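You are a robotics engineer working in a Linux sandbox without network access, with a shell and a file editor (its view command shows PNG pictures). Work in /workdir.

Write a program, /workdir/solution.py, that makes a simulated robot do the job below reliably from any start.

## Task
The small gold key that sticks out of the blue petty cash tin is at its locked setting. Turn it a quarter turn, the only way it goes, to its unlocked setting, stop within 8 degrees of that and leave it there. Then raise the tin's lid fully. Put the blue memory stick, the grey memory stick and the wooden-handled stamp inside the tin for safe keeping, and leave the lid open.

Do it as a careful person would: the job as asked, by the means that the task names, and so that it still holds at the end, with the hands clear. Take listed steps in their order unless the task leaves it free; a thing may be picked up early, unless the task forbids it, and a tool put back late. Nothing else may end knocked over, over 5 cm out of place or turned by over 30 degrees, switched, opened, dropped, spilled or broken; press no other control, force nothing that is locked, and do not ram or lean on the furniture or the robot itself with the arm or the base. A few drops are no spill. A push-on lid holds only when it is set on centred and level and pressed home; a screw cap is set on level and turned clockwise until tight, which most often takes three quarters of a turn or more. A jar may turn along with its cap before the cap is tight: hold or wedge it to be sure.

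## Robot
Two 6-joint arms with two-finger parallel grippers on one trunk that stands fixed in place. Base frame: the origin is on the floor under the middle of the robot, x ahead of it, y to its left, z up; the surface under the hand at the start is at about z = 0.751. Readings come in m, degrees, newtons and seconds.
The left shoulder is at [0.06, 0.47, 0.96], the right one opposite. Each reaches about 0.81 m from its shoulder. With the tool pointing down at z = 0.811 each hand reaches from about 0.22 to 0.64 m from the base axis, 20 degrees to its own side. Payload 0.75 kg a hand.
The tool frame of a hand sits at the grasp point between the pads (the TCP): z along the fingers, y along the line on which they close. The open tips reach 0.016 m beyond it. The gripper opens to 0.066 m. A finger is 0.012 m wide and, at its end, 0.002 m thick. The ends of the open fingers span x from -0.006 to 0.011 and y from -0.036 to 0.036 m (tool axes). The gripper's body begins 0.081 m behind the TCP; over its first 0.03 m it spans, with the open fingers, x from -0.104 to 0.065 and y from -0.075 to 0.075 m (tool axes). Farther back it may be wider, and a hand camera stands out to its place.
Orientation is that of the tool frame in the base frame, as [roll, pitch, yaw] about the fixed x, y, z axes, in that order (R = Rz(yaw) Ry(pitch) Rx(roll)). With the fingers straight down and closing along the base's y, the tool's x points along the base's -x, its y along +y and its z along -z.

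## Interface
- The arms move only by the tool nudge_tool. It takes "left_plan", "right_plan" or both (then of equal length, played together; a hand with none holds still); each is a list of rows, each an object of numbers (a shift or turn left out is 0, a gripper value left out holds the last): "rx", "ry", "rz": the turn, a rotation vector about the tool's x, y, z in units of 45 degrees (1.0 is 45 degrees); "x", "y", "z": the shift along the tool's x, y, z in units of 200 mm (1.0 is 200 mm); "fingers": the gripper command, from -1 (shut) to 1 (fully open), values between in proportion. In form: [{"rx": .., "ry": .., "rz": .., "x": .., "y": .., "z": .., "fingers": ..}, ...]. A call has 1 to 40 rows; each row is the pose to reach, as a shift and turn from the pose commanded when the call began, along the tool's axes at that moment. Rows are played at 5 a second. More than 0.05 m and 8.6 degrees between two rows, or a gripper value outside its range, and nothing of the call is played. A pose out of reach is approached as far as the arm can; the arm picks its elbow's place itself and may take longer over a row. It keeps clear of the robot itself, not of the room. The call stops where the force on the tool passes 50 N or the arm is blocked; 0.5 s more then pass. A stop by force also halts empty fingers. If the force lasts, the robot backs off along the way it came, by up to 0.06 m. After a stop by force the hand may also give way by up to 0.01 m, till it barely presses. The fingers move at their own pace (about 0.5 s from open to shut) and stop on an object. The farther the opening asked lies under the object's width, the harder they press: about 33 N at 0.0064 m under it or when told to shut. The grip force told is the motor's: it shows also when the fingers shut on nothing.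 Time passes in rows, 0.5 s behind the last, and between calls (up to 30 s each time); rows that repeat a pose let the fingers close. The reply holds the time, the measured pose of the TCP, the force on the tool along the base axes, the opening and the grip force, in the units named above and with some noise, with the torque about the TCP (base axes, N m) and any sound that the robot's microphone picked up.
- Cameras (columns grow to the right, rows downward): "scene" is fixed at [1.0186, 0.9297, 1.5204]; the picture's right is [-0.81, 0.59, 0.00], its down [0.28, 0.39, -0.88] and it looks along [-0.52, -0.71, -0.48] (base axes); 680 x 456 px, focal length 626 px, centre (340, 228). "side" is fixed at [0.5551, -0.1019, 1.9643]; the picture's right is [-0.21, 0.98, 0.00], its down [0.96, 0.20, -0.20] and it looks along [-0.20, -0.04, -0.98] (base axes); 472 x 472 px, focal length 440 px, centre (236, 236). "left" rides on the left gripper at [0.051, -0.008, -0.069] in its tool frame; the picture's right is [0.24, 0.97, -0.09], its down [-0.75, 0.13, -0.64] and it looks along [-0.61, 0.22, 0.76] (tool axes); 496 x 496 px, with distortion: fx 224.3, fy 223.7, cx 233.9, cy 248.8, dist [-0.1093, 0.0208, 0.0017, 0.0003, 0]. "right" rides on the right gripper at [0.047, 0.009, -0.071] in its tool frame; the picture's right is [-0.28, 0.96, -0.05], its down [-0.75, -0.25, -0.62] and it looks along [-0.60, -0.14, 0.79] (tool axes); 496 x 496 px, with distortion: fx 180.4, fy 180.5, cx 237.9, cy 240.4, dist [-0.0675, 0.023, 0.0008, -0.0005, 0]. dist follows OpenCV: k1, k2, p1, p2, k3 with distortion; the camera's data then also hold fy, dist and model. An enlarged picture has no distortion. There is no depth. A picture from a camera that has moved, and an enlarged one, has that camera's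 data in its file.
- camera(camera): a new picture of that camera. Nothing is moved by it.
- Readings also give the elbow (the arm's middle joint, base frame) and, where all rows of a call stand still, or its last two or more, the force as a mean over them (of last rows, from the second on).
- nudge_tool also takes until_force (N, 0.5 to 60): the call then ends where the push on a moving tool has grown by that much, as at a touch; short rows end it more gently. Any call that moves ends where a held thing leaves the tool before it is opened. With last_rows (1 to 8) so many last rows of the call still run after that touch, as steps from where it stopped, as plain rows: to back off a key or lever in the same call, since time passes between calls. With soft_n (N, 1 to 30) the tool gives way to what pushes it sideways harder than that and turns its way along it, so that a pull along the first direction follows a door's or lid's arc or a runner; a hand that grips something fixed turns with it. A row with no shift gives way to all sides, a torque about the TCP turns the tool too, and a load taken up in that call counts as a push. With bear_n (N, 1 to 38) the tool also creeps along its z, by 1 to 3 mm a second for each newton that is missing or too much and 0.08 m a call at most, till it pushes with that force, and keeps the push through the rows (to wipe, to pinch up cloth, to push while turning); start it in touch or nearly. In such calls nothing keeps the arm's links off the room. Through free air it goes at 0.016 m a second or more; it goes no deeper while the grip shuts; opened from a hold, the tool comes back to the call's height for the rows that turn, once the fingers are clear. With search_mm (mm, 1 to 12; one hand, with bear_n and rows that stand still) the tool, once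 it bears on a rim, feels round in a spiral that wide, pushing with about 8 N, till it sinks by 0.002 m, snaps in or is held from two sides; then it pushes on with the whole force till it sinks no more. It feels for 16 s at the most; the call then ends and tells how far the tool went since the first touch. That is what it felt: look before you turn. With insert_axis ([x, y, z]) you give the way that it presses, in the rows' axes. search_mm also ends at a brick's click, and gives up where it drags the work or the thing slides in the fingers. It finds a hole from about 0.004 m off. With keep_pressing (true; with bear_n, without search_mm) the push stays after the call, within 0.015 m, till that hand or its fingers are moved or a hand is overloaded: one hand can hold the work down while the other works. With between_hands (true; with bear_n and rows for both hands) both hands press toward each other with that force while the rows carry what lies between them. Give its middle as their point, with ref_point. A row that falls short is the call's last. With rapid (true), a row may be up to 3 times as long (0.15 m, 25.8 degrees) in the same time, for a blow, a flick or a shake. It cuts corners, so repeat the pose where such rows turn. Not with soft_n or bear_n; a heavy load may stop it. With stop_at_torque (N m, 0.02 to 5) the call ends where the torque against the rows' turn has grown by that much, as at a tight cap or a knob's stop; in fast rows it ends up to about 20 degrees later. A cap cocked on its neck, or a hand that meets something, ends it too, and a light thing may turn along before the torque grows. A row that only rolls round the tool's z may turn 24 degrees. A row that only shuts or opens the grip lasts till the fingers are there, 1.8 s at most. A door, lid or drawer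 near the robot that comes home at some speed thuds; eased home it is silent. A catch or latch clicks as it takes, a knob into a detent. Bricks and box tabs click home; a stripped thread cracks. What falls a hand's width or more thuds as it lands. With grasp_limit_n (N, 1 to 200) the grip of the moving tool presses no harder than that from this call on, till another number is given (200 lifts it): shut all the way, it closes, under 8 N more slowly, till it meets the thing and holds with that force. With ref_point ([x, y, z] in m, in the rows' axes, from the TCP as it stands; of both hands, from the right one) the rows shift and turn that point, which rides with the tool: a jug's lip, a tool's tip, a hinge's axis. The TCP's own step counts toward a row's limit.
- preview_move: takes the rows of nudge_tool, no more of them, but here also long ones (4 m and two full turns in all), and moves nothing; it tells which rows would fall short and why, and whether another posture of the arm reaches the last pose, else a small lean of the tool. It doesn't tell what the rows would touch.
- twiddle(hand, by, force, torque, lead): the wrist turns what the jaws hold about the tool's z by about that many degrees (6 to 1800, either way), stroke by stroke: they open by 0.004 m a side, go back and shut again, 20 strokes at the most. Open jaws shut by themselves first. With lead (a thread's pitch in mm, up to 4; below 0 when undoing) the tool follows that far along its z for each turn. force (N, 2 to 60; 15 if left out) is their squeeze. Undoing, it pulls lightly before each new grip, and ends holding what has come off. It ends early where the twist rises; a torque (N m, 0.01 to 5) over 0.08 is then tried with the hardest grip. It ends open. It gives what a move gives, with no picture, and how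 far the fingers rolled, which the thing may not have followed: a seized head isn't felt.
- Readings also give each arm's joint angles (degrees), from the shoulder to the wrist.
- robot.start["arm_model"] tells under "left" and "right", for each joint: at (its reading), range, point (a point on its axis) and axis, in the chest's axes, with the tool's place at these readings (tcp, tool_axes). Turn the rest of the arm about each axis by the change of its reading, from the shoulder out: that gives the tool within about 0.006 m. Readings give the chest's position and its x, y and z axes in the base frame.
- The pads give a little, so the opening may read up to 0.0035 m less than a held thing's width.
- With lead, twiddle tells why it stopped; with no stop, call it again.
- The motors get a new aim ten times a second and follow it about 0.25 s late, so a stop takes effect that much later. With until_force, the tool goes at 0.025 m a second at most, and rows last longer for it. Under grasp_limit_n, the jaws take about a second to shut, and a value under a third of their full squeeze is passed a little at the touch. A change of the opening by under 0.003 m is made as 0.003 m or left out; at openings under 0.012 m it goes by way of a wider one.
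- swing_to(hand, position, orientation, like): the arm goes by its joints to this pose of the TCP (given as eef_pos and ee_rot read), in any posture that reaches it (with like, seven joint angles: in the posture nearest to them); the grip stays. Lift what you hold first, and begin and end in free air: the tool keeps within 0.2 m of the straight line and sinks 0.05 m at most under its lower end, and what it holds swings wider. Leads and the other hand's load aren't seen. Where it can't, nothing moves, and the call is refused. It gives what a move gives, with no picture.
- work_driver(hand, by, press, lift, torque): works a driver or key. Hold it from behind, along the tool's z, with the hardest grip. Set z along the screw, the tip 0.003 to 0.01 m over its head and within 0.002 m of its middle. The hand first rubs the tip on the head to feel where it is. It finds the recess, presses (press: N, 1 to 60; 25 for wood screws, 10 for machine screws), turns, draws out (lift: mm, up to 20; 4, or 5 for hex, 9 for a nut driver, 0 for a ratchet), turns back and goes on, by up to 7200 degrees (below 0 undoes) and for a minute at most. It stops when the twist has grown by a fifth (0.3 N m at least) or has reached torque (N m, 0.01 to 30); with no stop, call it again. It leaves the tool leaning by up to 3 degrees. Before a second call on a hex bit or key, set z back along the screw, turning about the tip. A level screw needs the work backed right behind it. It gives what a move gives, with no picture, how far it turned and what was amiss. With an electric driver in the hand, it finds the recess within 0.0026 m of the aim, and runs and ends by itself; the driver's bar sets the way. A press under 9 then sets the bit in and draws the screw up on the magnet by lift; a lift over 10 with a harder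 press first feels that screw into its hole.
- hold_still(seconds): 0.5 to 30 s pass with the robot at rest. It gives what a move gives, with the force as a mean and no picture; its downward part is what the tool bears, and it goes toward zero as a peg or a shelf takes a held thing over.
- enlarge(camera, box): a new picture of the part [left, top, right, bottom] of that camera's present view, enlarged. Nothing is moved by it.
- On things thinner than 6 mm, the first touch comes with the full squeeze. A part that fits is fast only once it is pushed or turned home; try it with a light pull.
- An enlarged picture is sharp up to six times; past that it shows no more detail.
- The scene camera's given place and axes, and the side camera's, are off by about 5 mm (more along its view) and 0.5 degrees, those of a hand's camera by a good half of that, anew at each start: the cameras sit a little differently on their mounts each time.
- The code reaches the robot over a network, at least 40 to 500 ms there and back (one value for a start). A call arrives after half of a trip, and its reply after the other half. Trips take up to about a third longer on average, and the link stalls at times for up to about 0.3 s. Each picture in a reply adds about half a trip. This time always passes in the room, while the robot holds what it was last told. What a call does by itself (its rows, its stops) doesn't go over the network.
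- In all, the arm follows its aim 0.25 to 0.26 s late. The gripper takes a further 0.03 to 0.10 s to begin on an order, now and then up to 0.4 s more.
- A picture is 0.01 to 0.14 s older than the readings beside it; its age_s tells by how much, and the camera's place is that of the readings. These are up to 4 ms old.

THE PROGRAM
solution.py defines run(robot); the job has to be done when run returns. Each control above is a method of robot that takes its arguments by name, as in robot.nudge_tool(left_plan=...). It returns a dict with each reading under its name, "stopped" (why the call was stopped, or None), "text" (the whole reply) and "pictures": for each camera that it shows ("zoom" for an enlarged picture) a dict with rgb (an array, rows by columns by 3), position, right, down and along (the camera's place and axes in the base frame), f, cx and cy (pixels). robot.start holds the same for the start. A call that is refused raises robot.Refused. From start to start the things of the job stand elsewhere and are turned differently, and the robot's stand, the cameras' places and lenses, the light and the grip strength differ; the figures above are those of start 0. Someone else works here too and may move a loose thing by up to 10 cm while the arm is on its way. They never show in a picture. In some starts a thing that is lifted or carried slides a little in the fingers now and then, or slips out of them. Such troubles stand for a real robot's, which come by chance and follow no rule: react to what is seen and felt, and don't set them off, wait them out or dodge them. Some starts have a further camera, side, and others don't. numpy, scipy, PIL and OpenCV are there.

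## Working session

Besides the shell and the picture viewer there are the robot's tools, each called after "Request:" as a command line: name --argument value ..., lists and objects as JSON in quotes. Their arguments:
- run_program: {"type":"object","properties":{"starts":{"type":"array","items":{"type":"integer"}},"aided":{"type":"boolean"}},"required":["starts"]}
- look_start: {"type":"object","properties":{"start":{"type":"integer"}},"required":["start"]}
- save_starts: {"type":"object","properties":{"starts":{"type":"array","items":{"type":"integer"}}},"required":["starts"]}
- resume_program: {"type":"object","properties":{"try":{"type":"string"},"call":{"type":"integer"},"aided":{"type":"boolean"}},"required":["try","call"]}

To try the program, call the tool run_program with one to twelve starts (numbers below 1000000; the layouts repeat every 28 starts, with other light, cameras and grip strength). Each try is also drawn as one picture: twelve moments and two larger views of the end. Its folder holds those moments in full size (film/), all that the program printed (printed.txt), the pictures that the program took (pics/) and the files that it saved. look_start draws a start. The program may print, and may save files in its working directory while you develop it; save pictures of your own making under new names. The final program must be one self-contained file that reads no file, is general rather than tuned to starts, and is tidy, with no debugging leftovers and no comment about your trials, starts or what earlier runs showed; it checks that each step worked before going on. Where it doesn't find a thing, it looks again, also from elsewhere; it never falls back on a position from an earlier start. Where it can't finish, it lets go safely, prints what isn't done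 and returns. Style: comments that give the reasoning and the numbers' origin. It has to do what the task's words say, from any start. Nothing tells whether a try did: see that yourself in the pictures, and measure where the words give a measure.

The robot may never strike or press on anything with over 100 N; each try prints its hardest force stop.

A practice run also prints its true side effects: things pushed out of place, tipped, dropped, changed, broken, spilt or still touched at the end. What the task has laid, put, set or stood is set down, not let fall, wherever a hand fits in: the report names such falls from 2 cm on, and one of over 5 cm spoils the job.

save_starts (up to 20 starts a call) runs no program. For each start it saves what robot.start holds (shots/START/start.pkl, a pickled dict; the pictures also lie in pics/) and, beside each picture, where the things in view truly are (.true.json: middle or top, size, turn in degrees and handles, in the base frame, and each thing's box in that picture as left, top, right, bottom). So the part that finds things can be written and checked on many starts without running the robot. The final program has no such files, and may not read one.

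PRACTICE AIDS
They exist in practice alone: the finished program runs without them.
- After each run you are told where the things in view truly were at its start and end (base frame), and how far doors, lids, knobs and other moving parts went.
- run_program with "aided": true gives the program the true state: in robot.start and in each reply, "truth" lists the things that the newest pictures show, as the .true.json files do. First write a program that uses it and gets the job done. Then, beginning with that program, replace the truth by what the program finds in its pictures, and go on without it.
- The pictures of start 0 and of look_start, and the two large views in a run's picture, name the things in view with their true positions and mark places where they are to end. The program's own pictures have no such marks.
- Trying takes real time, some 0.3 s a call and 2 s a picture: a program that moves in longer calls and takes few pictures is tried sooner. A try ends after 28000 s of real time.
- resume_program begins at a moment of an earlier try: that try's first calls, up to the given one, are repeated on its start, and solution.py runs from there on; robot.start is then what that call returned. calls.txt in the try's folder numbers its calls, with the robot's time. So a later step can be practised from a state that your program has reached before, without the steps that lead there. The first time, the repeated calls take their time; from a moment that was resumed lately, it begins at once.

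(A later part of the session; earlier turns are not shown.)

```bash
cd /workdir && cat src/50_things.py
```

```text
# ---------------------------------------------------------------- the reams under the tin

REAMS = np.array([0.15, 0.106, 0.104])  # half their length, half their width, and the height of both


def find_reams(view, belief):
    """The pose of the top of the reams that lays most of their edges on edges in a view from the front."""
    light = cv2.GaussianBlur(np.log(view.grey + 20), (0, 0), 1)
    edge = cv2.GaussianBlur(np.minimum(np.hypot(*np.gradient(light)), 0.04), (0, 0), 1)
    unseen = view.hidden | view.cover(*[belief.placed(corners, part) for part, corners in BLUE_PARTS])
    edge[grow(unseen, 3)] = 0.012  # what is hidden speaks neither for a pose nor against it
    lines = [([-1, 1, z], [1, 1, z], 30) for z in (0, -0.5, -1)]
    lines += [([x, 1, 0], end, 10) for x in (-1, 1) for end in ([x, 1, -1], [x, 0, 0])]
    points = np.vstack([np.linspace(*line) for line in lines]) * REAMS
    shifts = np.array(list(itertools.product(np.arange(-0.06, 0.061, 0.002), np.arange(-0.06, 0.041, 0.002), [0])))
    best, most = None, 0
    for yaw in range(-20, 21):
        pixels = view.project(belief.tin(points @ rot(UP, yaw).T + shifts[:, None]))
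        scores = sample(edge, pixels).mean(1)
        if scores.max() > most:
            best, most = level_pose(shifts[scores.argmax()], yaw), scores.max()
    return belief.tin * best


# ---------------------------------------------------------------- the loose things

def ring(radius, z):
    return np.c_[CIRCLE[::2] * radius, np.full(len(CIRCLE) // 2, z)]


class Thing:
    """A thing to be put away. Its PARTS are convex solids in its own axes."""

    def __init__(self, name):
        self.name = name
        self.corners = np.unique(np.vstack([np.vstack(self.PARTS) * [middle, 1, 1] for middle in (0, 1)]
                                           + [self.PARTS[0] * [1, 1, 0]]), axis=0)
        self.low, self.high = self.corners.min(0), self.corners.max(0)
        self.pose = None      # where it was last seen or let go
        self.misses = []      # the grasps that have failed
        self.handled = False  # whether the hand has had it
        self.stowed = False   # whether it has been seen in the tin
        self.tumbled = False  # whether it may lie on another face

    def middle(self, pose=None):
        return (pose or self.pose)((self.low + self.high) / 2)

    @property
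    def level(self):
        """The height of what it rests on."""
        return self.pose(self.corners)[:, 2].min()

    def boxes(self):
        return [(self.pose, part.min(0), part.max(0)) for part in self.PARTS] if self.pose else []

    @staticmethod
    def polish(score, pose):
        """Shift and turn a pose on its level to where it scores best; gives score and pose."""
        def moved(x):
            return Pose(pose.p + [x[0] / 1000, x[1] / 1000, 0], rot(UP, 2 * x[2]) @ pose.R)
        best = minimize(lambda x: -score(moved(x)), np.zeros(3), method="Nelder-Mead",
                        options={"initial_simplex": 3 * np.eye(4, 3, -1), "xatol": 0.3, "fatol": 1})
        return -best.fun, moved(best.x)


class Stick(Thing):
    """A memory stick: plug, case and label. Its origin is under the label, its x toward the plug."""

    PARTS = [box_corners([0.021, -0.006, 0.002], [0.033, 0.006, 0.006]),
             box_corners([-0.021, -0.0085, 0], [0.021, 0.0085, 0.008]),
             box_corners([-0.0155, -0.0055, 0.008], [0.0155, 0.0055, 0.008])]
    # What is drawn to match a picture: boxes (half length, half width, foot, top) and their regions.
    # The plug mirrors the room and may be at either end, so both ends are left out, as are the letters.
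    LEFT_OUT, GROUND, SHADOW, SIDES, CASE, LABEL = range(6)
    DRAWING = [box_corners([-x, -y, foot], [x, y, top]) for x, y, foot, top in [
        (0.036, 0.02, 0, 0.008), (0.0235, 0.0125, 0, 0), (0.0195, 0.008, 0, 0.008), (0.038, 0.007, 0, 0.007),
        (0.0195, 0.008, 0.008, 0.008), (0.0143, 0.0051, 0.008, 0.008), (0.012, 0.0035, 0.008, 0.008)]]
    REGIONS = np.array([LEFT_OUT, GROUND, SHADOW, SIDES, LEFT_OUT, CASE, LABEL, LEFT_OUT])
    SPARE = 0.016                  # how much wider than it the fingers open
    TILTS = (0, 12, -12, 24, 36)   # it may be set down on one end first

    def __init__(self, name, is_blue):
        super().__init__(name)
        self.is_blue = is_blue

    def grips(self):
        """Ways to hold it, as (cost, point, heading of the fingers' travel, width, sideways leans).

        A sideways lean lifts one fingertip, which must still get hold of the 8 mm thick case.
        Where there is no room to hold it across, it just fits between the fingers end to end.
        """
        along = heading(self.pose.R[:, 0])
        return ([((off / 7) ** 2, self.pose([0.002, 0, 0.004]), along + side + off, 0.018, (0, 6, -6, 12, -12))
                 for side in (90, -90) for off in (0, 7, -7, 14, -14)]
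                + [(12, self.middle(), along + side, 0.054, (0,)) for side in (0, 180)])

    def hold(self, pose):
        return pose.p

    def shift(self, before):
        """The move that takes a grasp planned for an earlier sighting to the latest one."""
        R = rot(UP, wrap(heading(self.pose.R[:, 0]) - heading(before.R[:, 0]), 180))
        return Pose(self.pose.p - R @ before.p, R)

    def guesses(self, view, centre, radius, possible):
        """Poses at which a top view of the level shows a framed label, or a plain bar of its size."""
        steps = np.arange(-radius, radius, 0.002)
        places = centre + np.stack(np.meshgrid(steps, steps, [0]), -1)[:, :, 0]
        pixels = view.project(places + UP * self.high[2])
        top = sample(cv2.GaussianBlur(np.log(view.grey + 20), (0, 0), min(0.0007 * view.scale(centre), 3)), pixels)
        around = np.stack(np.meshgrid(*[np.arange(-16, 17) * 0.002] * 2), -1)
        guesses = []
        for inner, outer in [([0.016, 0.006], [0.021, 0.01])] + [([0.023, 0.01], [0.031, 0.018])] * self.tumbled:
            scores = []
            for yaw in range(0, 180, 10):
                offsets = np.abs(around @ rot(UP, yaw)[:2, :2])
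                bar, window = (np.all(offsets < half, -1) / np.all(offsets < half, -1).sum() for half in (inner, outer))
                mean = cv2.filter2D(top, -1, window)
                spread = np.sqrt(cv2.filter2D(top * top, -1, window) - mean ** 2 + 0.04 ** 2)
                scores.append((cv2.filter2D(top, -1, bar) - mean) / spread)
            scores = np.abs(scores) if self.tumbled else np.array(scores)
            best = scores.max(0) * grow(view.shows(pixels), -4) * possible(places)
            peaks = np.argwhere((best == ndimage.maximum_filter(best, 5)) & (best > 0.4))
            guesses += [level_pose(places[i, j], 10 * scores[:, i, j].argmax())
                        for i, j in sorted(peaks, key=lambda at: -best[tuple(at)])[:10]]
        return guesses

    def sightings(self, view, centre, radius, possible):
        """Its likely poses on the level of a centre, within a radius of it, each with a score."""
        for guess in self.guesses(view, centre, radius, possible):
            near = view.closeup(guess.p, 0.055)
            light = np.log(near.grey + 20)
            light -= shading(light, ~near.hidden)
            channels = np.array([light.ravel(), 1.5 * near.blue.ravel()])

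            clear = ~near.hidden & ~grow(near.warm > 0.2, 2)  # of coins and the stamp

            def draw(pose):
                return self.REGIONS[near.paint(*map(pose, self.DRAWING))] * clear

            def explained(pose):
                """The share of the picture's variance that one colour for each region explains."""
                regions = draw(pose).ravel()
                count, squares, *sums = (np.bincount(regions, weights, 6)[1:]
                                         for weights in (None, np.sum(channels ** 2, 0), *channels))
                plain = np.sum(np.sum(sums, 1) ** 2) / (count.sum() + 1e-6)
                return (np.sum(np.square(sums) / (count + 1e-6)) - plain) / (squares.sum() - plain + 1.5)

            def plug_edges(pose):
                tip = near.cover(pose(box_corners([0.028, -0.007, 0.003], [0.035, 0.007, 0.006])))
                return np.sum(np.abs(light - cv2.GaussianBlur(light, (0, 0), 1.5))[tip & clear])

            score, pose = self.polish(explained, guess)
            ground, case, label = (draw(pose) == region for region in (self.GROUND, self.CASE, self.LABEL))
            if min(ground.sum(), case.sum(), label.sum()) < 20:
                continue
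            contrast = light[label].mean() - light[case].mean()
            # The blue case reads 0.14 or more, the grey one up to 0.06, or 0.1 in the tin's blue light.
            is_blue = np.median(near.blue[case]) > 0.09 + 0.11 * np.median(near.blue[ground])
            self.dbg = score, contrast, np.median(near.blue[case]), light[ground].std(), light[case].std(), np.median(near.blue[ground]), is_blue, view.scale(pose.p)
            labelled = 0.17 < contrast < (1.2 if is_blue else 0.65)
            if self.is_blue is None or is_blue == self.is_blue and score > 0.3 and (labelled or self.tumbled and abs(contrast) < 0.17):
                yield (score + labelled * min(contrast, 0.3) - min(light[ground].std(), 0.25),
                       max(pose, pose * level_pose(0 * UP, 180), key=plug_edges))


class Stamp(Thing):
    """The stamp's wooden parts: block, neck and knob. Its origin is in the middle of its rubber face."""

    KNOB, KNOB_RADIUS = np.array([0, 0, 0.062]), 0.0155
    PARTS = [box_corners([-0.03, -0.014, 0.004], [0.03, 0.014, 0.017]),
             np.vstack([ring(0.007, 0.017), ring(0.007, 0.037)]),
             np.vstack([ring(0.007, 0.037)] + [ring(0.0155 * np.cos(a), 0.062 + 0.0155 * np.sin(a))
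                                               for a in np.radians([-30, 0, 25, 50, 75])])]
    RESTS = [np.eye(3), rot(X, 90), rot(Y, 108)]  # upright, on its side, and on one end and the knob
    SPARE, TILTS = 0.026, (0, 6)

    def hold(self, pose):
        return pose(self.KNOB)

    def shift(self, before):
        """The move that takes a grasp planned for an earlier sighting to the latest one."""
        return level_pose(self.pose(self.KNOB) - before(self.KNOB), 0)

    def grips(self):
        """Ways to hold it by the knob: from any side if it stands, across the handle if it lies."""
        handle = self.pose.R[:, 2]
        ways = (range(0, 360, 20) if handle[2] > 0.9 else
                [heading(handle) + side + off for side in (90, -90) for off in (0, 15, -15)])
        return [(0, self.pose(self.KNOB), way, 2 * self.KNOB_RADIUS, (0, 12, -12)) for way in ways]

    def sightings(self, view, centre, radius, possible):
        """Its likely poses on the level of a centre, within a radius of it, each with a score."""
        for blob in blobs(grow(view.warm > 0.24, -1) & ~view.hidden, 20)[:12]:
            place = view.on_level(pixels_of(blob).mean(0), centre[2] + 0.025)
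            area = blob.sum() / view.scale(place) ** 2
            if np.abs(place - centre)[:2].max() > radius or not 0.0005 < area < 0.008:
                continue
            near = view.closeup(place, 0.07)
            wood = np.clip((near.warm - 0.14) / 0.14, 0, 1) * ~near.hidden

            def overlap(pose):
                mask = near.cover(*map(pose, self.PARTS)) & ~near.hidden
                return wood[mask].sum() / (mask.sum() + wood[grow(mask, 8) & ~mask].sum() + 100)

            for rest in self.RESTS:
                poses = []
                for yaw in range(0, 360, 20):
                    pose = Pose(place, rot(UP, yaw) @ rest)
                    pose.p[2] += centre[2] - pose(self.corners)[:, 2].min()
                    pose.p[:2] -= pose.R[:2] @ self.KNOB / 2
                    drawn = pixels_of(near.cover(*map(pose, self.PARTS))).mean(0)
                    poses.append(pose.shifted(place - near.on_level(drawn, place[2])))
                score, pose = self.polish(overlap, max(poses, key=overlap))
                if rest is not self.RESTS[0] and not self.tumbled:
                    score -= 0.1
                if score > 0.68 and possible(self.middle(pose)):
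                    yield score, pose
```

```bash
cd /workdir && cat src/60_job.py
```

```text
# ---------------------------------------------------------------- the job

FACING = frame(-Y, -UP)  # in the tin's axes: fingers toward its front, hand camera below them
FLOOR = 0.004            # the height of the tin's floor; the coins on it are 2 mm thick
LID_OPEN = 105           # where the lid meets its stop
HOOKED, FORKED, LEAD = 63, 75, 7  # angles on the lid's arc: see Job.lip_pose
LID_RESTS = [0, *range(75, LID_OPEN + 1, 3)]  # in between it falls shut
OVERVIEW = [-0.03, 0.22, 0.24], 70  # a place and pitch from which the hand camera sees all
KEY_RESTS = range(0, 101, 5)  # the lock's 90 degrees and the key's play in it
CRANKS = 0, 1, 1.4, 1.8, 2.2, 1.2, 1.6, 2, 2.4, 2.8, 2, 2.8  # how hard the key is cranked, try by try
KEY_SLACK = 27           # a key that hasn't moved the lock springs back to less than this
TOUCH = 44               # what a plan costs in which the hand just touches something


def priced(choices, scales):
    """Options for Job.choose: each number of a choice costs 1 where it equals its scale."""
    return [(np.sum(np.divide(choice, scales) ** 2), choice) for choice in choices]


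def turned(pose, axes, vector):
    """A pose turned by a rotation vector that is given in other axes, about their origin."""
    return axes * Pose(0 * UP, turn(vector)) * axes.inverse() * pose


def tips_at(point, R):
    """The tool pose with these axes that puts the middle of the fingertips at a point."""
    return Pose(point - R @ [PAD_X, 0, TIP], R)


class Job:
    def __init__(self, robot):
        self.robot = robot
        self.lenses = robot.start["pictures"]
        self.fixed = [name for name in ("scene", "side") if name in self.lenses]
        self.arms = [Arm(robot, side) for side in ("left", "right")]
        self.arm = self.looked_from = self.view = None
        self.belief = Belief()
        self.reams = None
        self.key_at_stop = False
        self.cranks = iter(CRANKS)
        self.desk_error = 0.0  # how much higher than believed the desk was felt to be
        self.stamp = Stamp("stamp")
        self.things = [Stick("blue memory stick", True), Stick("grey memory stick", False), self.stamp]
        self.held = None       # the thing in the hand, its pose in the tool's axes, and the grasp

    # ------------------------------------------------------------ looking at the tin

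    def picture(self, kind="hand", point=None, radius=None):
        """A sharp, undistorted view from a camera: all of it, or of what is around a point."""
        name = self.arm.side if kind == "hand" else kind
        lens = self.lenses[name]
        size = np.array(lens["rgb"].shape[1::-1])
        box = np.r_[0, 0, size]
        if point is not None:
            eye = Pose(lens["position"], np.column_stack([lens[k] for k in ("right", "down", "along")]))
            if kind == "hand":
                eye = self.arm.now * self.arm.at_start.inverse() * eye
            x, y, depth = eye.local(point)
            if depth > 0.01:
                half = size * np.clip(lens["f"] * radius / depth / size[1], 1 / 12, 0.5)
                middle = np.array([x, y]) * lens["f"] / depth + [lens["cx"], lens["cy"]]
                middle = np.clip(middle, half, size - half)
                box = np.r_[middle - half, middle + half]
        reply = self.robot.enlarge(camera=name, box=[int(round(edge)) for edge in box])
        view = self.belief.set_camera(View(reply["pictures"]["zoom"], kind, self.arm))
        if kind == "hand":
            hide_fingers(view)
        self.view = view
        return view

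    def believe(self, belief):
        self.belief = belief
        if self.arm:
            self.arm.misread = belief.x[belief.JOINTS].copy()

    def track(self, view):
        """Update the belief from a view of the tin. Tells whether the tin was as expected."""
        belief = self.belief
        if view.kind == "hand":
            # Play in the joints changes their misreading a little as they move.
            moved = np.abs(view.read_q - self.looked_from).max()
            belief.loosen(belief.JOINTS, min(0.1 + 0.01 * moved, 0.35))
            self.looked_from = view.read_q
        marks = [LOCK, [0, HALF_DEPTH, RIM]]
        J = jacobian(lambda x: belief.set_camera(view, x).pose.local(belief.placed(marks, [BODY, LID], x)),
                     belief.x, belief.SPREAD * 0.01)
        spread = np.sqrt(np.einsum("mik,kl,mil->m", J, belief.cov, J).max())
        spread *= view.f / np.linalg.norm(belief.placed(LOCK) - view.pose.p)
        fitted, share = belief.match(view, tin_edges, min(2.2 * spread + 6, 50))
        if share > 0.45:
            self.believe(fitted)
        self.belief.set_camera(view)
        return share > 0.45

    def search_tin(self, view, height=None):
        """Find the shut tin anywhere in a view, key toward the camera. Tells whether it is there."""
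        best, most = None, 0.45
        for guess in tin_guesses(view, height):
            if level_pose(guess[:3], guess[3]).local(view.pose.p)[1] < 0:
                guess[3] -= 180
            belief = self.belief.copy()
            belief.forget_tin(guess)
            belief, share = belief.match(view, tin_edges, 0.03 * view.scale(guess[:3]))
            if share > most:
                best, most = belief, share
            if share > 0.7:
                break
        if best:
            self.believe(best)
        self.belief.set_camera(view)
        return best is not None

    def find_tin(self):
        """Seek the tin with the fixed cameras, and failing that with each hand's, high over the desk."""
        for name in self.fixed:
            if self.search_tin(View(self.lenses[name], name)) or self.search_tin(self.picture(name)):
                view = self.picture(name, self.belief.placed([0, 0, 0.04]), 0.17)
                if self.track(view) or self.search_tin(view):
                    return view
        for arm, yaw in itertools.product(self.arms, (0, 45)):
            self.take(arm)
            waist = rot(UP, -np.sign(arm.shoulder[1]) * yaw)
            arm.move(Pose(arm.shoulder + waist @ [0.33, 0, 0.21], waist @ frame(-UP + 0.25 * X, -X)), speed=0.2)
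            view = self.picture()
            if self.search_tin(view):
                return view
        raise Failure("the tin wasn't found")

    def check_tin(self):
        """Look at the shut tin from the hand; if it has been moved, find it again."""
        view = self.picture()
        self.seat_camera(view)
        if not (self.track(view) or self.search_tin(view, self.belief.tin.p[2])):
            raise Failure("the tin is lost from sight")
        return view

    def measure(self, which, angles):
        """Look at which of these angles the lid or the key is, and where the tin has slid to."""
        view = self.picture()
        for slid in (0.003, 0.03):
            self.belief.x[which] = best_angle(view, self.belief, which, angles)
            self.belief.loosen(which, 3)
            self.belief.loosen(Belief.TIN, slid * np.array([1, 1, 0, 500]))
            if self.track(view):
                return self.belief.x[which]
        raise Failure("the tin isn't as it should be")

    def take(self, arm):
        """Work with this arm from now on, and find by its fingers how its camera sits."""
        if arm is self.arm:
            return
        if self.arm:
            self.arm.move(self.arm.at_start, speed=0.2)
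        self.arm, self.looked_from = arm, arm.read_q
        self.belief.forget_arm()
        self.believe(self.belief)
        view = self.picture()
        self.seat_camera(view)
        if self.belief.tin.p.any():
            self.track(view)

    def seat_camera(self, view):
        if self.belief.spread(Belief.CAMERA["hand"])[0] > 0.002 and view.opening > OPEN - 0.002:
            fitted, share = self.belief.match(view, finger_edges, 0.12 * view.f)
            if share > 0.7:
                self.believe(fitted)
            hide_fingers(self.belief.set_camera(view))

    def approach_tin(self):
        """Find the shut tin, take the arm that can best turn its key, and look from the key's side."""
        self.belief.x[Belief.LID_ANGLE] = 0
        wrong_side = lock_missing(self.find_tin(), self.belief)
        for _ in range(2):
            self.belief.x[Belief.YAW] += 180 * wrong_side
            self.take(min(self.arms, key=lambda arm: self.plan_key(arm)[1]))
            self.look_from(*OVERVIEW)
            wrong_side = lock_missing(self.check_tin(), self.belief)
            if not wrong_side:
                return
        raise Failure("the key wasn't found")

    def survey(self):
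        """Look at the tin, its lid, the reams and the loose things from above."""
        if self.reams is None:
            self.approach_tin()
        else:
            self.look_from(*OVERVIEW)
            try:
                self.measure(Belief.LID_ANGLE, LID_RESTS)
            except Failure:
                self.approach_tin()
        self.reams = find_reams(self.view, self.belief)
        for thing in self.things:
            if not thing.handled:
                self.spot(thing, self.view, self.belief.placed([0, 0.15, 0]), 0.33)

    # ------------------------------------------------------------ moving

    @property
    def desk(self):
        return self.belief.tin.p[2] - REAMS[2] + self.desk_error

    def ground_boxes(self, but=None):
        """The desk, the reams and the loose things, each as (pose, lower corner, upper corner)."""
        boxes = [(level_pose(UP * self.desk, 0), [-2, -2, -1], [2, 2, 0])]
        if self.reams:
            boxes.append((self.reams, -REAMS - 0.003, (REAMS + 0.003) * [1, 1, 0]))
        return boxes + [box for thing in self.things if thing is not but for box in thing.boxes()]

    def tin_boxes(self):
        """The tin's four sloping walls, the key with the lock's cam behind it, and the lid."""
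        tin, size = self.belief.tin, np.array([HALF_LENGTH, HALF_DEPTH, RIM]) + 0.002
        boxes = [(tin * level_pose(0 * UP, yaw), low, size) for yaw in (0, 180)
                 for low in ([HALF_LENGTH - 0.011, -HALF_DEPTH, 0], [-HALF_LENGTH, HALF_DEPTH - 0.011, 0])]
        lid = tin * Pose(HINGE, turn(X * self.belief.x[Belief.LID_ANGLE]))
        return boxes + [(tin, [-0.012, 0.084, 0.028], [0.012, 0.114, 0.038]),
                        (tin, [-0.01, 0.055, 0.024], [0.022, 0.084, 0.042]),
                        (lid, [-HALF_LENGTH, 0, -0.003], [HALF_LENGTH, 0.18, 0.035])]

    def choose(self, path, options, boxes, width, arm=None, load=()):
        """The option (cost, arguments) whose path is cheap, in easy reach and clear of the boxes.

        Gives its arguments and its whole cost. A joint at its limit adds 25, and a touch TOUCH.
        """
        arm, hand = arm or self.arm, hand_points(width)
        points = np.vstack([hand, *load])
        # All should keep 1 cm off, but for the fingertips; the forearm is 6 cm thick.
        margins = np.r_[np.minimum(0.2 * (TIP - hand[:, 2]), 0.01), [0.01] * len(load), [0.04] * 16]
        best, least = None, np.inf
        for cost, arguments in sorted(options, key=lambda option: option[0]):
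            if cost >= least:
                break
            poses = path(*arguments)
            angles = arm.solve(poses)
            cost += max(0, 5 - arm.room(angles)) ** 2
            crowding = 0
            for pose, q in zip(poses, angles):
                if cost + crowding >= least:
                    break
                body = np.vstack([pose(points), np.linspace(*arm.chain(q)[1][2:4], 16)])
                lack = max((margins - box_distance(place.local(body), low, high)).max() for place, low, high in boxes)
                crowding = max(crowding, TOUCH * (max(lack, 0) / 0.01) ** 2)
            if cost + crowding < least:
                best, least = arguments, cost + crowding
        return best, least

    def look_from(self, place, pitch):
        """Go to a reachable pose near a place (in the tin's axes), facing the tin and pitched down."""
        tin = self.belief.tin
        home = unit((self.arm.shoulder - tin(place)) * [1, 1, 0])

        def path(more, yaw, nearer):
            return [Pose(tin(place) + home * nearer, tin.R @ rot(UP, yaw) @ rot(X, pitch + more) @ FACING)]
        ways = itertools.product(range(-30, 31, 10), range(-40, 61, 10), (0, 0.03, 0.06, 0.1, 0.15))
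        way, _ = self.choose(path, priced(ways, [15, 20, 0.04]), self.tin_boxes(), OPEN)
        self.travel(*path(*way), OPEN)

    def lifted(self, pose):
        """A pose raised, if need be, till the fingers and their load pass 3 cm over the tin's rim."""
        points = [[PAD_X, side * OPEN / 2, TIP] for side in (-1, 1)]
        if self.held:
            points = np.vstack([points, self.held[1](self.held[0].corners)])
        return self.arm.raised(pose, UP * max(self.belief.tin.p[2] + RIM + 0.03 - pose(points)[:, 2].min(), 0))

    def travel(self, goal, width=None):
        """Go up, over with all joints turning evenly, and down to a pose."""
        ends = [self.arm.solve([self.lifted(pose)])[0] for pose in (self.arm.now, goal)]
        steps = int(np.abs(ends[1] - ends[0]).max() / 7) + 2
        self.arm.move(*[self.lifted(self.arm.pose(q)) for q in np.linspace(*ends, steps)], goal,
                      speed=0.16, width=width)

    # ------------------------------------------------------------ the key

    def key_pose(self, first, lean, angle, back=0.0):
        """The fingertips over nearly all of the key's bow, turned about the lock, or drawn back."""
        R = rot(UP, lean) @ rot(Y, max(angle, first)) @ FACING
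        return tips_at(self.belief.placed(LOCK + Y * (0.009 + back)), self.belief.tin.R @ R)

    def plan_key(self, arm):
        """The wrist's first angle and the hand's lean, both nought if the arm reaches, and the cost."""
        def path(first, lean):
            return [self.key_pose(first, lean, angle, 0.004) for angle in range(0, 121, 30)]
        return self.choose(path, priced(itertools.product(range(0, 25, 4), range(-16, 17)), [8, 1.5]),
                           self.ground_boxes(), 0.02, arm)

    def face_key(self):
        """Bring the half-open fingers up to the key. Gives the plan for turning it, and its angle."""
        self.look_from([0, 0.165, 0.1], 25)
        self.check_tin()
        plan, _ = self.plan_key(self.arm)
        pose = self.key_pose(*plan, min(self.belief.x[Belief.KEY_ANGLE], 97))
        self.arm.move(self.arm.raised(pose, self.belief.tin.R @ [0, 0.025, 0.01]), width=0.04)
        return plan, self.measure(Belief.KEY_ANGLE, KEY_RESTS)

    def take_key(self, plan, angle):
        pose = self.key_pose(*plan, angle)
        self.arm.move(pose, speed=0.1)
        self.arm.settle(pose)
        self.arm.grip(0)

    def leave_key(self, plan, back):
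        """Let go of the key, maybe draw back, and look. Gives the plan for going on, and its angle."""
        swung = abs(plan[1]) > 2  # a leaning hand swings the tin round to it
        self.arm.grip(0.04)
< truncated lines 305-404 >
...e(hand(10), width=0)
        if self.measure(Belief.LID_ANGLE, [8]) < 3:
            arm.move(hand(-1.8), speed=0.03)
            raise Failure("the lid doesn't rise")
        arm.move(*map(hand, np.linspace(13, HOOKED, 18)))
        arm.grip(0.026)  # the lid's edge sinks in between the fingers

    def ease_lid(self, hand, angle):
        """Pinch the lid's front wall, so lightly that no twist is forced on the tin, and lead it to its stop."""
        arm = self.arm
        arm.move(hand(angle), speed=0.07)
        if arm.now.gap(hand(angle))[0] < 0.008:  # a snagged hand bears the tin and sags twice as far
            arm.grip(0, force=6)
        if not 0.006 < arm.width < 0.02:  # lip and wall are 10 mm thick
            if angle == FORKED:
                arm.move(*map(hand, range(HOOKED, 15, -5)))
            raise Failure("the fingers didn't get hold of the lid")
        arc = map(hand, np.linspace(angle, LID_OPEN + LEAD, 16)[1:])
        arm.move(*itertools.takewhile(lambda pose: arm.room(arm.solve([pose])) > -2, arc))
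        arm.grip(0.034)
        arm.move(arm.raised(arm.now, -0.07 * arm.now.R[:, 2]), speed=0.07)

    @property
    def opened(self):
        return self.belief.x[Belief.LID_ANGLE] > LID_OPEN - 4

    def raise_lid(self):
        """Past 77 degrees the lid would fall open by itself, and its knock can tip the tin over."""
        for _ in range(4):
            if self.opened:
                return
            hand, angle = self.plan_lid(), self.belief.x[Belief.LID_ANGLE]
            if angle > 70:
                self.travel(hand(angle, 0.04), 0.026)
                self.ease_lid(hand, angle + LEAD)
            else:
                self.hook_lid(hand)
                self.ease_lid(hand, FORKED)
            self.survey()
        raise Failure("the lid doesn't stay open")

    # ------------------------------------------------------------ the loose things

    def in_tin(self, places):
        return np.all(np.abs(self.belief.tin.local(places)[..., :2]) < [HALF_LENGTH - 0.01, HALF_DEPTH - 0.01], -1)

    def spot(self, thing, view, centre, radius):
        """Seek a thing in a view, within a radius of a point. Tells whether it is there."""
        tin, reams = self.belief.tin, self.reams
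        blocked = view.cover(reams(box_corners(-REAMS, REAMS * [1, 1, 0])),
                             *[self.belief.placed(corners, part) for part, corners in BLUE_PARTS])

        def on_desk(places):
            return (sample(blocked.view(np.uint8), view.project(places)[None])[0] == 0) & ~self.in_tin(places)

        def on_reams(places):
            return np.all(np.abs(reams.local(places)[..., :2]) < REAMS[:2], -1) & ~self.in_tin(places)

        levels = [(self.desk, on_desk)]
        if thing.handled:
            levels += [(tin.p[2] + FLOOR, self.in_tin)] + [(tin.p[2], on_reams)] * thing.tumbled
        sightings = [sighting for level, possible in levels
                     for sighting in thing.sightings(view, np.r_[centre[:2], level], radius, possible)]
        if thing.pose:  # less is needed to believe that it still is where it was
            sightings = [(score + 0.12 * (pose.gap(thing.pose)[0] < 0.015), pose) for score, pose in sightings]
        score, pose = max(sightings, key=lambda sighting: sighting[0], default=(0, None))
        if score > 0.52:
            thing.pose = pose
        return score > 0.52

    def glance(self, thing, radius):
        """Look from where the hand is at where a thing should be."""
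        view = self.picture("hand", thing.middle(), radius)
        if thing is not self.stamp and not self.stamp.handled:  # it is tall enough to be in the way
            self.spot(self.stamp, view, thing.middle(), 0.2)
        return self.spot(thing, view, thing.middle(), radius + 0.03)

    def search(self, thing):
        """Look for a thing all about the tin, first from the place nearest to where it was."""
        tin = self.belief.tin
        places = [[-0.03, 0.22, 0.24], [0.15, 0.24, 0.16], [-0.18, 0.3, 0.16], [-0.22, 0.12, 0.16],
                  [0, 0.07, 0.16], [0, 0.36, 0.16], [0.22, 0.12, 0.2]]
        if thing.pose:
            places.sort(key=lambda place: np.linalg.norm((tin(place - 0.05 * Y) - thing.pose.p)[:2]))
        for place in places:
            self.look_from(place, 80)
            view = self.picture()
            self.track(view)
            if self.spot(thing, view, tin(place - 0.05 * Y), 0.25):
                return
        for name, side in itertools.product(self.fixed, (-1, 1)):
            centre = tin([0.15 * side, 0.15, -REAMS[2]])
            if self.spot(thing, self.picture(name, centre, 0.22), centre, 0.25):
                return
        if thing.tumbled:
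            raise Hopeless("it wasn't found")
        thing.tumbled = True
        self.search(thing)

    def grasp_pose(self, thing, point, way, width, pitch, lean):
        """The pads on a point, but no deeper than what the thing rests on lets the fingertips go."""
        R = rot(UP, way - 90) @ rot(X, lean) @ rot(Y, -pitch) @ frame(-UP, -X)
        pose = Pose(point - R @ [PAD_X, 0, -0.002], R)
        tips = pose(np.vstack([finger_corners(width, side, 0) for side in (-1, 1)]))
        return pose.shifted(R[:, 2] / R[2, 2] * max(thing.level - tips[:, 2].min(), 0))

    def plan_grasp(self, thing):
        """The poses of a grasp, from the grasp itself upward, the fingers' opening, and the cost.

        The hand has to lean out by about 25 degrees to reach into the tin, so it grasps like that.
        """
        tin = self.belief.tin
        beyond = tin.local(thing.pose.p) * [1, 1, 0]
        beyond -= np.clip(beyond, [-HALF_LENGTH, -HALF_DEPTH, 0], [HALF_LENGTH, HALF_DEPTH, 0])
        away, now = tin.R @ beyond / max(np.linalg.norm(beyond), 0.001), heading(self.arm.now.R[:, 1])

        def path(drift, *grasp):
            pose = self.grasp_pose(thing, *grasp)
            poses = [pose] + [self.arm.raised(pose, (UP + drift * away) * height) for height in (0.035, 0.07, 0.1)]
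            return poses + [self.lifted(poses[-1])]

        best = None, np.inf, OPEN
        for width in sorted({grip[3] for grip in thing.grips()}):
            opening = min(width + thing.SPARE, OPEN)
            options = [(cost + ((pitch - 25) / 15) ** 2 + (lean / 8) ** 2 + 3 * drift + (wrap(way - now) / 120) ** 2,
                        (drift, point, way, opening, pitch, lean))
                       for cost, point, way, size, leans in thing.grips() if size == width
                       for pitch in range(-20, 46, 5) for lean in leans for drift in (0, 0.3)]
            if best[1] > min(cost for cost, _ in options):
                grasp, cost = self.choose(path, options, self.ground_boxes(thing) + self.tin_boxes(), opening)
                if cost < best[1]:
                    best = path(*grasp), cost, opening
        return best

    def touch_down(self, pose):
        """Lower the hand in small steps to about a pose, till it stops following. Tells whether it did.

        Friction alone holds it back by up to 3 mm. The arm is so soft that 3 mm more is a few newtons.
        """
        slack = 0.003
        for above in np.arange(0.005, -0.016, -0.003):
            self.arm.move(pose.shifted(UP * above), speed=0.04)
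            lag = self.arm.now.p[2] - pose.p[2] - above
            if lag > max(slack, 0) + 0.003:
                return True
            slack = min(slack, lag)
        return False

    def pick_up(self, thing):
        """Close in on a thing, looking again at each stage, since it may be moved meanwhile."""
        arm = self.arm
        for _ in range(4):
            poses, cost, opening = self.plan_grasp(thing)
            if cost > 1.5 * TOUCH:
                raise Failure("the hand can't get at it")
            if np.all(np.less(arm.now.gap(poses[3]), [0.045, 30])):
                break
            self.travel(poses[3], OPEN)
            if not self.glance(thing, 0.13):
                self.search(thing)
        arm.move(*poses[3:0:-1], width=opening)
        before = thing.pose
        if not self.glance(thing, 0.07) or np.linalg.norm(thing.hold(before) - thing.hold(thing.pose)) > 0.015:
            arm.move(*poses[2:4])
            raise Failure("it has moved")
        correction = thing.shift(before)
        grasp, over = correction * poses[0], correction * poses[0].toward(poses[1], 0.45)
        arm.move(over, speed=0.06)
        arm.settle(over, 0.002)
        felt = 0
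        if grasp([PAD_X, 0, TIP])[2] > thing.level + 0.012:
            arm.move(grasp, speed=0.04)
        elif self.touch_down(grasp):
            felt = arm.now.p[2] - grasp.p[2]
            arm.play([arm.q])  # stop pressing: fingertips that scrape along would jam
        arm.grip(0)
        if arm.width < 0.004:
            thing.misses.append(grasp)
            arm.grip(opening)
            arm.move(*poses[1:4])
            raise Failure("the fingers missed it")
        if abs(thing.level - self.desk) < 0.01:
            self.desk_error = np.clip(self.desk_error + felt, -0.005, 0.005)
        thing.pose = thing.pose.shifted(UP * felt)
        self.held = thing, arm.now.inverse() * thing.pose, arm.now
        thing.handled = True
        arm.move(*poses[1:], speed=0.1)

    def plan_place(self):
        """The pose in which the held thing rests on the tin's floor, clear of the walls and the others.

        The stamp has to be set down upright, so the end of the tin that is nearest is kept for it.
        """
        thing, in_hand, grasp = self.held
        tin, load = self.belief.tin, in_hand(thing.corners)
        near = np.sign(tin.local(self.arm.shoulder)[0])
        others = [other.pose(other.corners) for other in self.things if other.stowed]
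        if thing is not self.stamp:
            others += [tin(ring(radius, 0) + [0.07 * near, 0, 0]) for radius in (0.015, 0.032)]
        others, wanted = np.vstack(others + [tin.p + 1])[:, :2], 0.02 if thing is self.stamp else 0.012
        home = heading(self.arm.shoulder - tin.p) - heading(grasp.R @ [1, 0, -1])
        options = []
        for yaw, tilt in itertools.product((0, 20, -20, 40, -40, 65, -65, 90, -90, 135, -135, 180), thing.TILTS):
            R = rot(UP, home + yaw) @ grasp.R @ rot(Y, tilt)
            foot = np.r_[(R @ thing.middle(in_hand))[:2], (load @ R[2]).min()]
            for u, n in itertools.product(np.arange(-0.075, 0.08, 0.015), np.arange(-0.03, 0.04, 0.015)):
                pose = Pose(tin([u, n, FLOOR]) - foot, R)
                lack = max(wanted - cdist(pose(load)[:, :2], others).min(), 0)
                cost = (yaw / 40) ** 2 + (tilt / 12) ** 2 + (n / 0.03) ** 2 + (lack / 0.002) ** 2
                options.append((cost + 8 * (0.075 - near * u), [pose]))
        boxes = self.tin_boxes() + (self.stamp.boxes() if self.stamp.stowed else [])
        (pose,), cost = self.choose(lambda pose: [pose, self.lifted(pose)], options, boxes,
                                    min(self.arm.width + 0.014, OPEN), load=load)
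        return pose, cost

    def set_down(self, pose):
        """Lower the held thing to a pose until it rests, and let go of it."""
        arm, (thing, in_hand, _) = self.arm, self.held
        arm.move(arm.raised(pose, UP * 0.02), speed=0.08)
        self.touch_down(pose.shifted(UP * 0.002))
        thing.pose, self.held = arm.now * in_hand, None
        arm.grip(min(arm.width + 0.014, OPEN))
        arm.move(arm.raised(pose, UP * 0.03), arm.raised(pose, UP * 0.085), speed=0.08)

    def put_in(self):
        tin = self.belief.tin
        pose, cost = self.plan_place()
        if cost > 2 * TOUCH:
            raise Failure("there is no place for it in the tin")
        self.travel(self.lifted(pose))
        if self.arm.width < 0.004:
            raise Stopped("it has slipped out")
        self.belief.loosen(Belief.TIN, [0.002, 0.002, 0, 1])
        self.track(self.picture())
        self.set_down(self.belief.tin * tin.inverse() * pose)

    def let_go(self):
        """Free the hand: what it still holds goes back to where it was taken from."""
        arm = self.arm
        if self.held and arm.width > 0.004:
            self.travel(arm.raised(self.held[2], UP * 0.03))
            self.set_down(self.held[2])
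        elif self.held:
            thing, self.held = self.held[0], None
            thing.pose, thing.tumbled = arm.now, True
        if arm.width < 0.025:
            arm.grip(0.03)

    def put_away(self, thing):
        seen = thing.pose is not None
        for _ in range(5):
            try:
                self.let_go()
                if not seen:
                    self.search(thing)
                if self.in_tin(thing.middle()):
                    thing.stowed = True
                    return
                self.pick_up(thing)
                self.put_in()
                self.arm.grip(OPEN)
                seen = self.glance(thing, 0.07)
            except Hopeless:
                raise
            except Failure:
                seen = False
        raise Failure("it couldn't be put in")

    # ------------------------------------------------------------ the whole

    def back_off(self):
        """Let go and draw the hand clear of what it was working on, as far as that can be done."""
        if self.arm:
            with suppress(Failure):
                self.let_go()
            with suppress(Failure):
                self.arm.move(self.arm.raised(self.arm.now, -0.04 * self.arm.now.R[:, 2]), speed=0.06)

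    def open_tin(self):
        """Turn the key and raise the lid, or see that both still are as they should be."""
        for tries_left in (3, 2, 1, 0):
            try:
                self.survey()
                self.turn_key()
                self.raise_lid()
                return
            except Failure as failure:
                if isinstance(failure, Hopeless) or not tries_left:
                    raise
                self.back_off()

    def work(self):
        self.open_tin()
        for thing in self.things:
            try:
                self.put_away(thing)
            except Failure as failure:
                print(f"Leaving the {thing.name}: {failure}.")
                self.back_off()
        self.open_tin()

    def stand_clear(self):
        if self.arm and self.belief.tin.p.any():
            self.look_from(*OVERVIEW)

    def undone(self):
        steps = {"turning the key": self.unlocked, "raising the lid": self.opened}
        steps.update({f"putting the {thing.name} into the tin": thing.stowed for thing in self.things})
        return [step for step, done in steps.items() if not done]


def run(robot):
    job = Job(robot)
    with suppress(Failure, robot.Refused):
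        try:
            job.work()
        except (Failure, robot.Refused) as failure:
            print(f"Giving up: {failure}.")
            job.back_off()
        job.stand_clear()
    for step in job.undone():
        print(f"Not done: {step}.")
```

```bash
cd /workdir && sed -n 300,408p src/60_job.py
```

```text
    def leave_key(self, plan, back):
        """Let go of the key, maybe draw back, and look. Gives the plan for going on, and its angle."""
        swung = abs(plan[1]) > 2  # a leaning hand swings the tin round to it
        self.arm.grip(0.04)
        if back or swung:
            self.arm.move(self.arm.raised(self.arm.now, self.belief.tin.R @ Y * 0.025), speed=0.06)
        if swung:
            self.belief.loosen(Belief.TIN, [0.015, 0.015, 0, 6])
            return self.face_key()
        angle = self.measure(Belief.KEY_ANGLE, KEY_RESTS)
        return self.plan_key(self.arm)[0], angle

    def free_lock(self, plan, crank):
        """Try to get the lock past its first 10 degrees, where it is stiff.

        The key winds up in its slot and passes on the most, 0.35 N m, at about 45 degrees; much
        farther on it would twist out. Tilted down in the slot and pushed aside, it also works as a
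        crank. A crank of 1 presses down with some 7 N, which keeps the tin from sliding.
        """
        arm, slot = self.arm, self.belief.tin * level_pose(LOCK - 0.005 * Y, 0)
        # Pushing in by 2 mm keeps the key home. A hand that swings the tin pushes farther, so
        # that no corner of it comes out over the things on the desk.
        push = max(0.002, HALF_LENGTH * np.radians(abs(plan[1]) - 1))

        def hand(angle, down=0.0, aside=0.0):
            tilt = [-10 * min(crank, 1) * down, 0, 8 * np.sqrt(crank) * aside]
            load = slot.R @ [-0.006 * aside, 0, -0.01 * down] * crank
            return turned(self.key_pose(*plan, angle, -push), slot, tilt).shifted(load)
        stroke = [hand(0, 0.7), hand(14, 1, 0.3), hand(38, 1, 0.8), hand(62, 1, 1), hand(42, 0.5, 0.5), hand(38)]
        if crank and self.choose(lambda: stroke, [(0, ())], self.ground_boxes(), 0)[1] > 1.5 * TOUCH:
            return plan, 0
        self.take_key(plan, 0)
        arm.play(arm.solve(stroke), rapid=True)
        stuck = arm.twist > 0.08
        if stuck:  # unwind the key, or it may stay wedged
            arm.play(arm.solve([hand(20), hand(0)]), rapid=True)
        plan, angle = self.leave_key(plan, back=False)
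        return plan, angle if stuck else max(angle, KEY_SLACK)

    def turn_to_stop(self, plan, angle):
        """Turn the key well up against the lock's stop, and back to where no twist is left in it.

        The lock trails the hand by 12 degrees, and 20 more wind the key up to 0.3 N m. If they
        don't, the key has slipped round in its slot, and it goes all the way back.
        """
        hand = partial(self.key_pose, *plan, back=-0.002)
        self.take_key(plan, min(angle, 98))
        self.arm.move(*[hand(to) for to in (*range(int(angle), 122, 7), 122, 122, 122)], speed=0.16)
        self.key_at_stop = self.arm.twist > 0.17
        self.arm.move(*[hand(to) for to in range(114, 97 if self.key_at_stop else 0, -8)], speed=0.17)
        return self.leave_key(plan, back=True)

    @property
    def unlocked(self):
        """A picture gives the key's angle only within some 12 degrees, so the stop has to set it."""
        return self.key_at_stop and self.belief.x[Belief.KEY_ANGLE] > 90 - 12

    def turn_key(self):
        plan, angle = self.face_key()
        while not self.unlocked:
            crank = next(self.cranks, None)
            if crank is None:
                raise Hopeless("the key won't turn")
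            if angle < KEY_SLACK:
                plan, angle = self.free_lock(plan, crank)
            if angle >= KEY_SLACK:
                plan, angle = self.turn_to_stop(plan, angle)

    # ------------------------------------------------------------ the lid

    def lip_pose(self, yaws, angle, back=0.0):
        """The hand with its fingertips at an angle on the arc of the lid's lip, or drawn back.

        Up to HOOKED the shut tips sit in the corner under the lip; once the lid leans on them only
        lightly, they slide 25 mm aside, and the hand slants the same way, clear of the lock's keeper.
        From FORKED on the fingers lie flat along both sides of the lid's wall, LEAD beyond its edge.
        """
        pitch = np.interp(angle, [HOOKED, FORKED, 180], [0, FORKED - LEAD - 88, 180 - LEAD - 88])
        R = rot(X, pitch) @ rot(UP, np.interp(angle, [20, HOOKED], yaws)) @ rot(Y, 90) @ FACING
        aside = np.interp(angle, [45, HOOKED], [0, -0.025 * np.sign(yaws[1])])
        radius = np.interp(angle, [33, 45], [0.171, 0.173])
        pose = tips_at(self.belief.placed(HINGE + rot(X, angle) @ [aside, radius, 0.0005]), self.belief.tin.R @ R)
        return pose.shifted(-pose.R[:, 2] * back)

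    def plan_lid(self):
        """The hand's pose as a function of the angle on the lid's arc, whose very end may be out of reach."""
        def path(short, *yaws):
            angles = np.linspace(0, LID_OPEN + LEAD - short, 14)
            return [self.lip_pose(yaws, 0, 0.035)] + [self.lip_pose(yaws, angle) for angle in angles]
        ways = itertools.product(range(0, 13, 3), range(-16, 33, 8), (-30, -20, -10, *range(10, 51, 5)))
        return partial(self.lip_pose, self.choose(path, priced(ways, [2, 12, 20]), self.ground_boxes(), 0)[0][1:])

    def hook_lid(self, hand):
        """Lift the shut lid by its lip till it is nearly upright, following its arc: the tin slides at 2 N."""
        arm = self.arm
        arm.move(hand(-1.8, 0.035), width=0)
        self.check_tin()
        arm.move(hand(-1.8), speed=0.04)
        arm.settle(hand(-1.8))
        # A lid that sticks would lift the tin with it. Spread between the lip and the
        # lock 15 mm below it, the fingers prise it off by 5 degrees.
        arm.move(hand(0), hand(2))
        arm.move(hand(3), hand(4), hand(5.5), width=0.03)
        arm.move(hand(10), width=0)
        if self.measure(Belief.LID_ANGLE, [8]) < 3:
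            arm.move(hand(-1.8), speed=0.03)
            raise Failure("the lid doesn't rise")
        arm.move(*map(hand, np.linspace(13, HOOKED, 18)))
```

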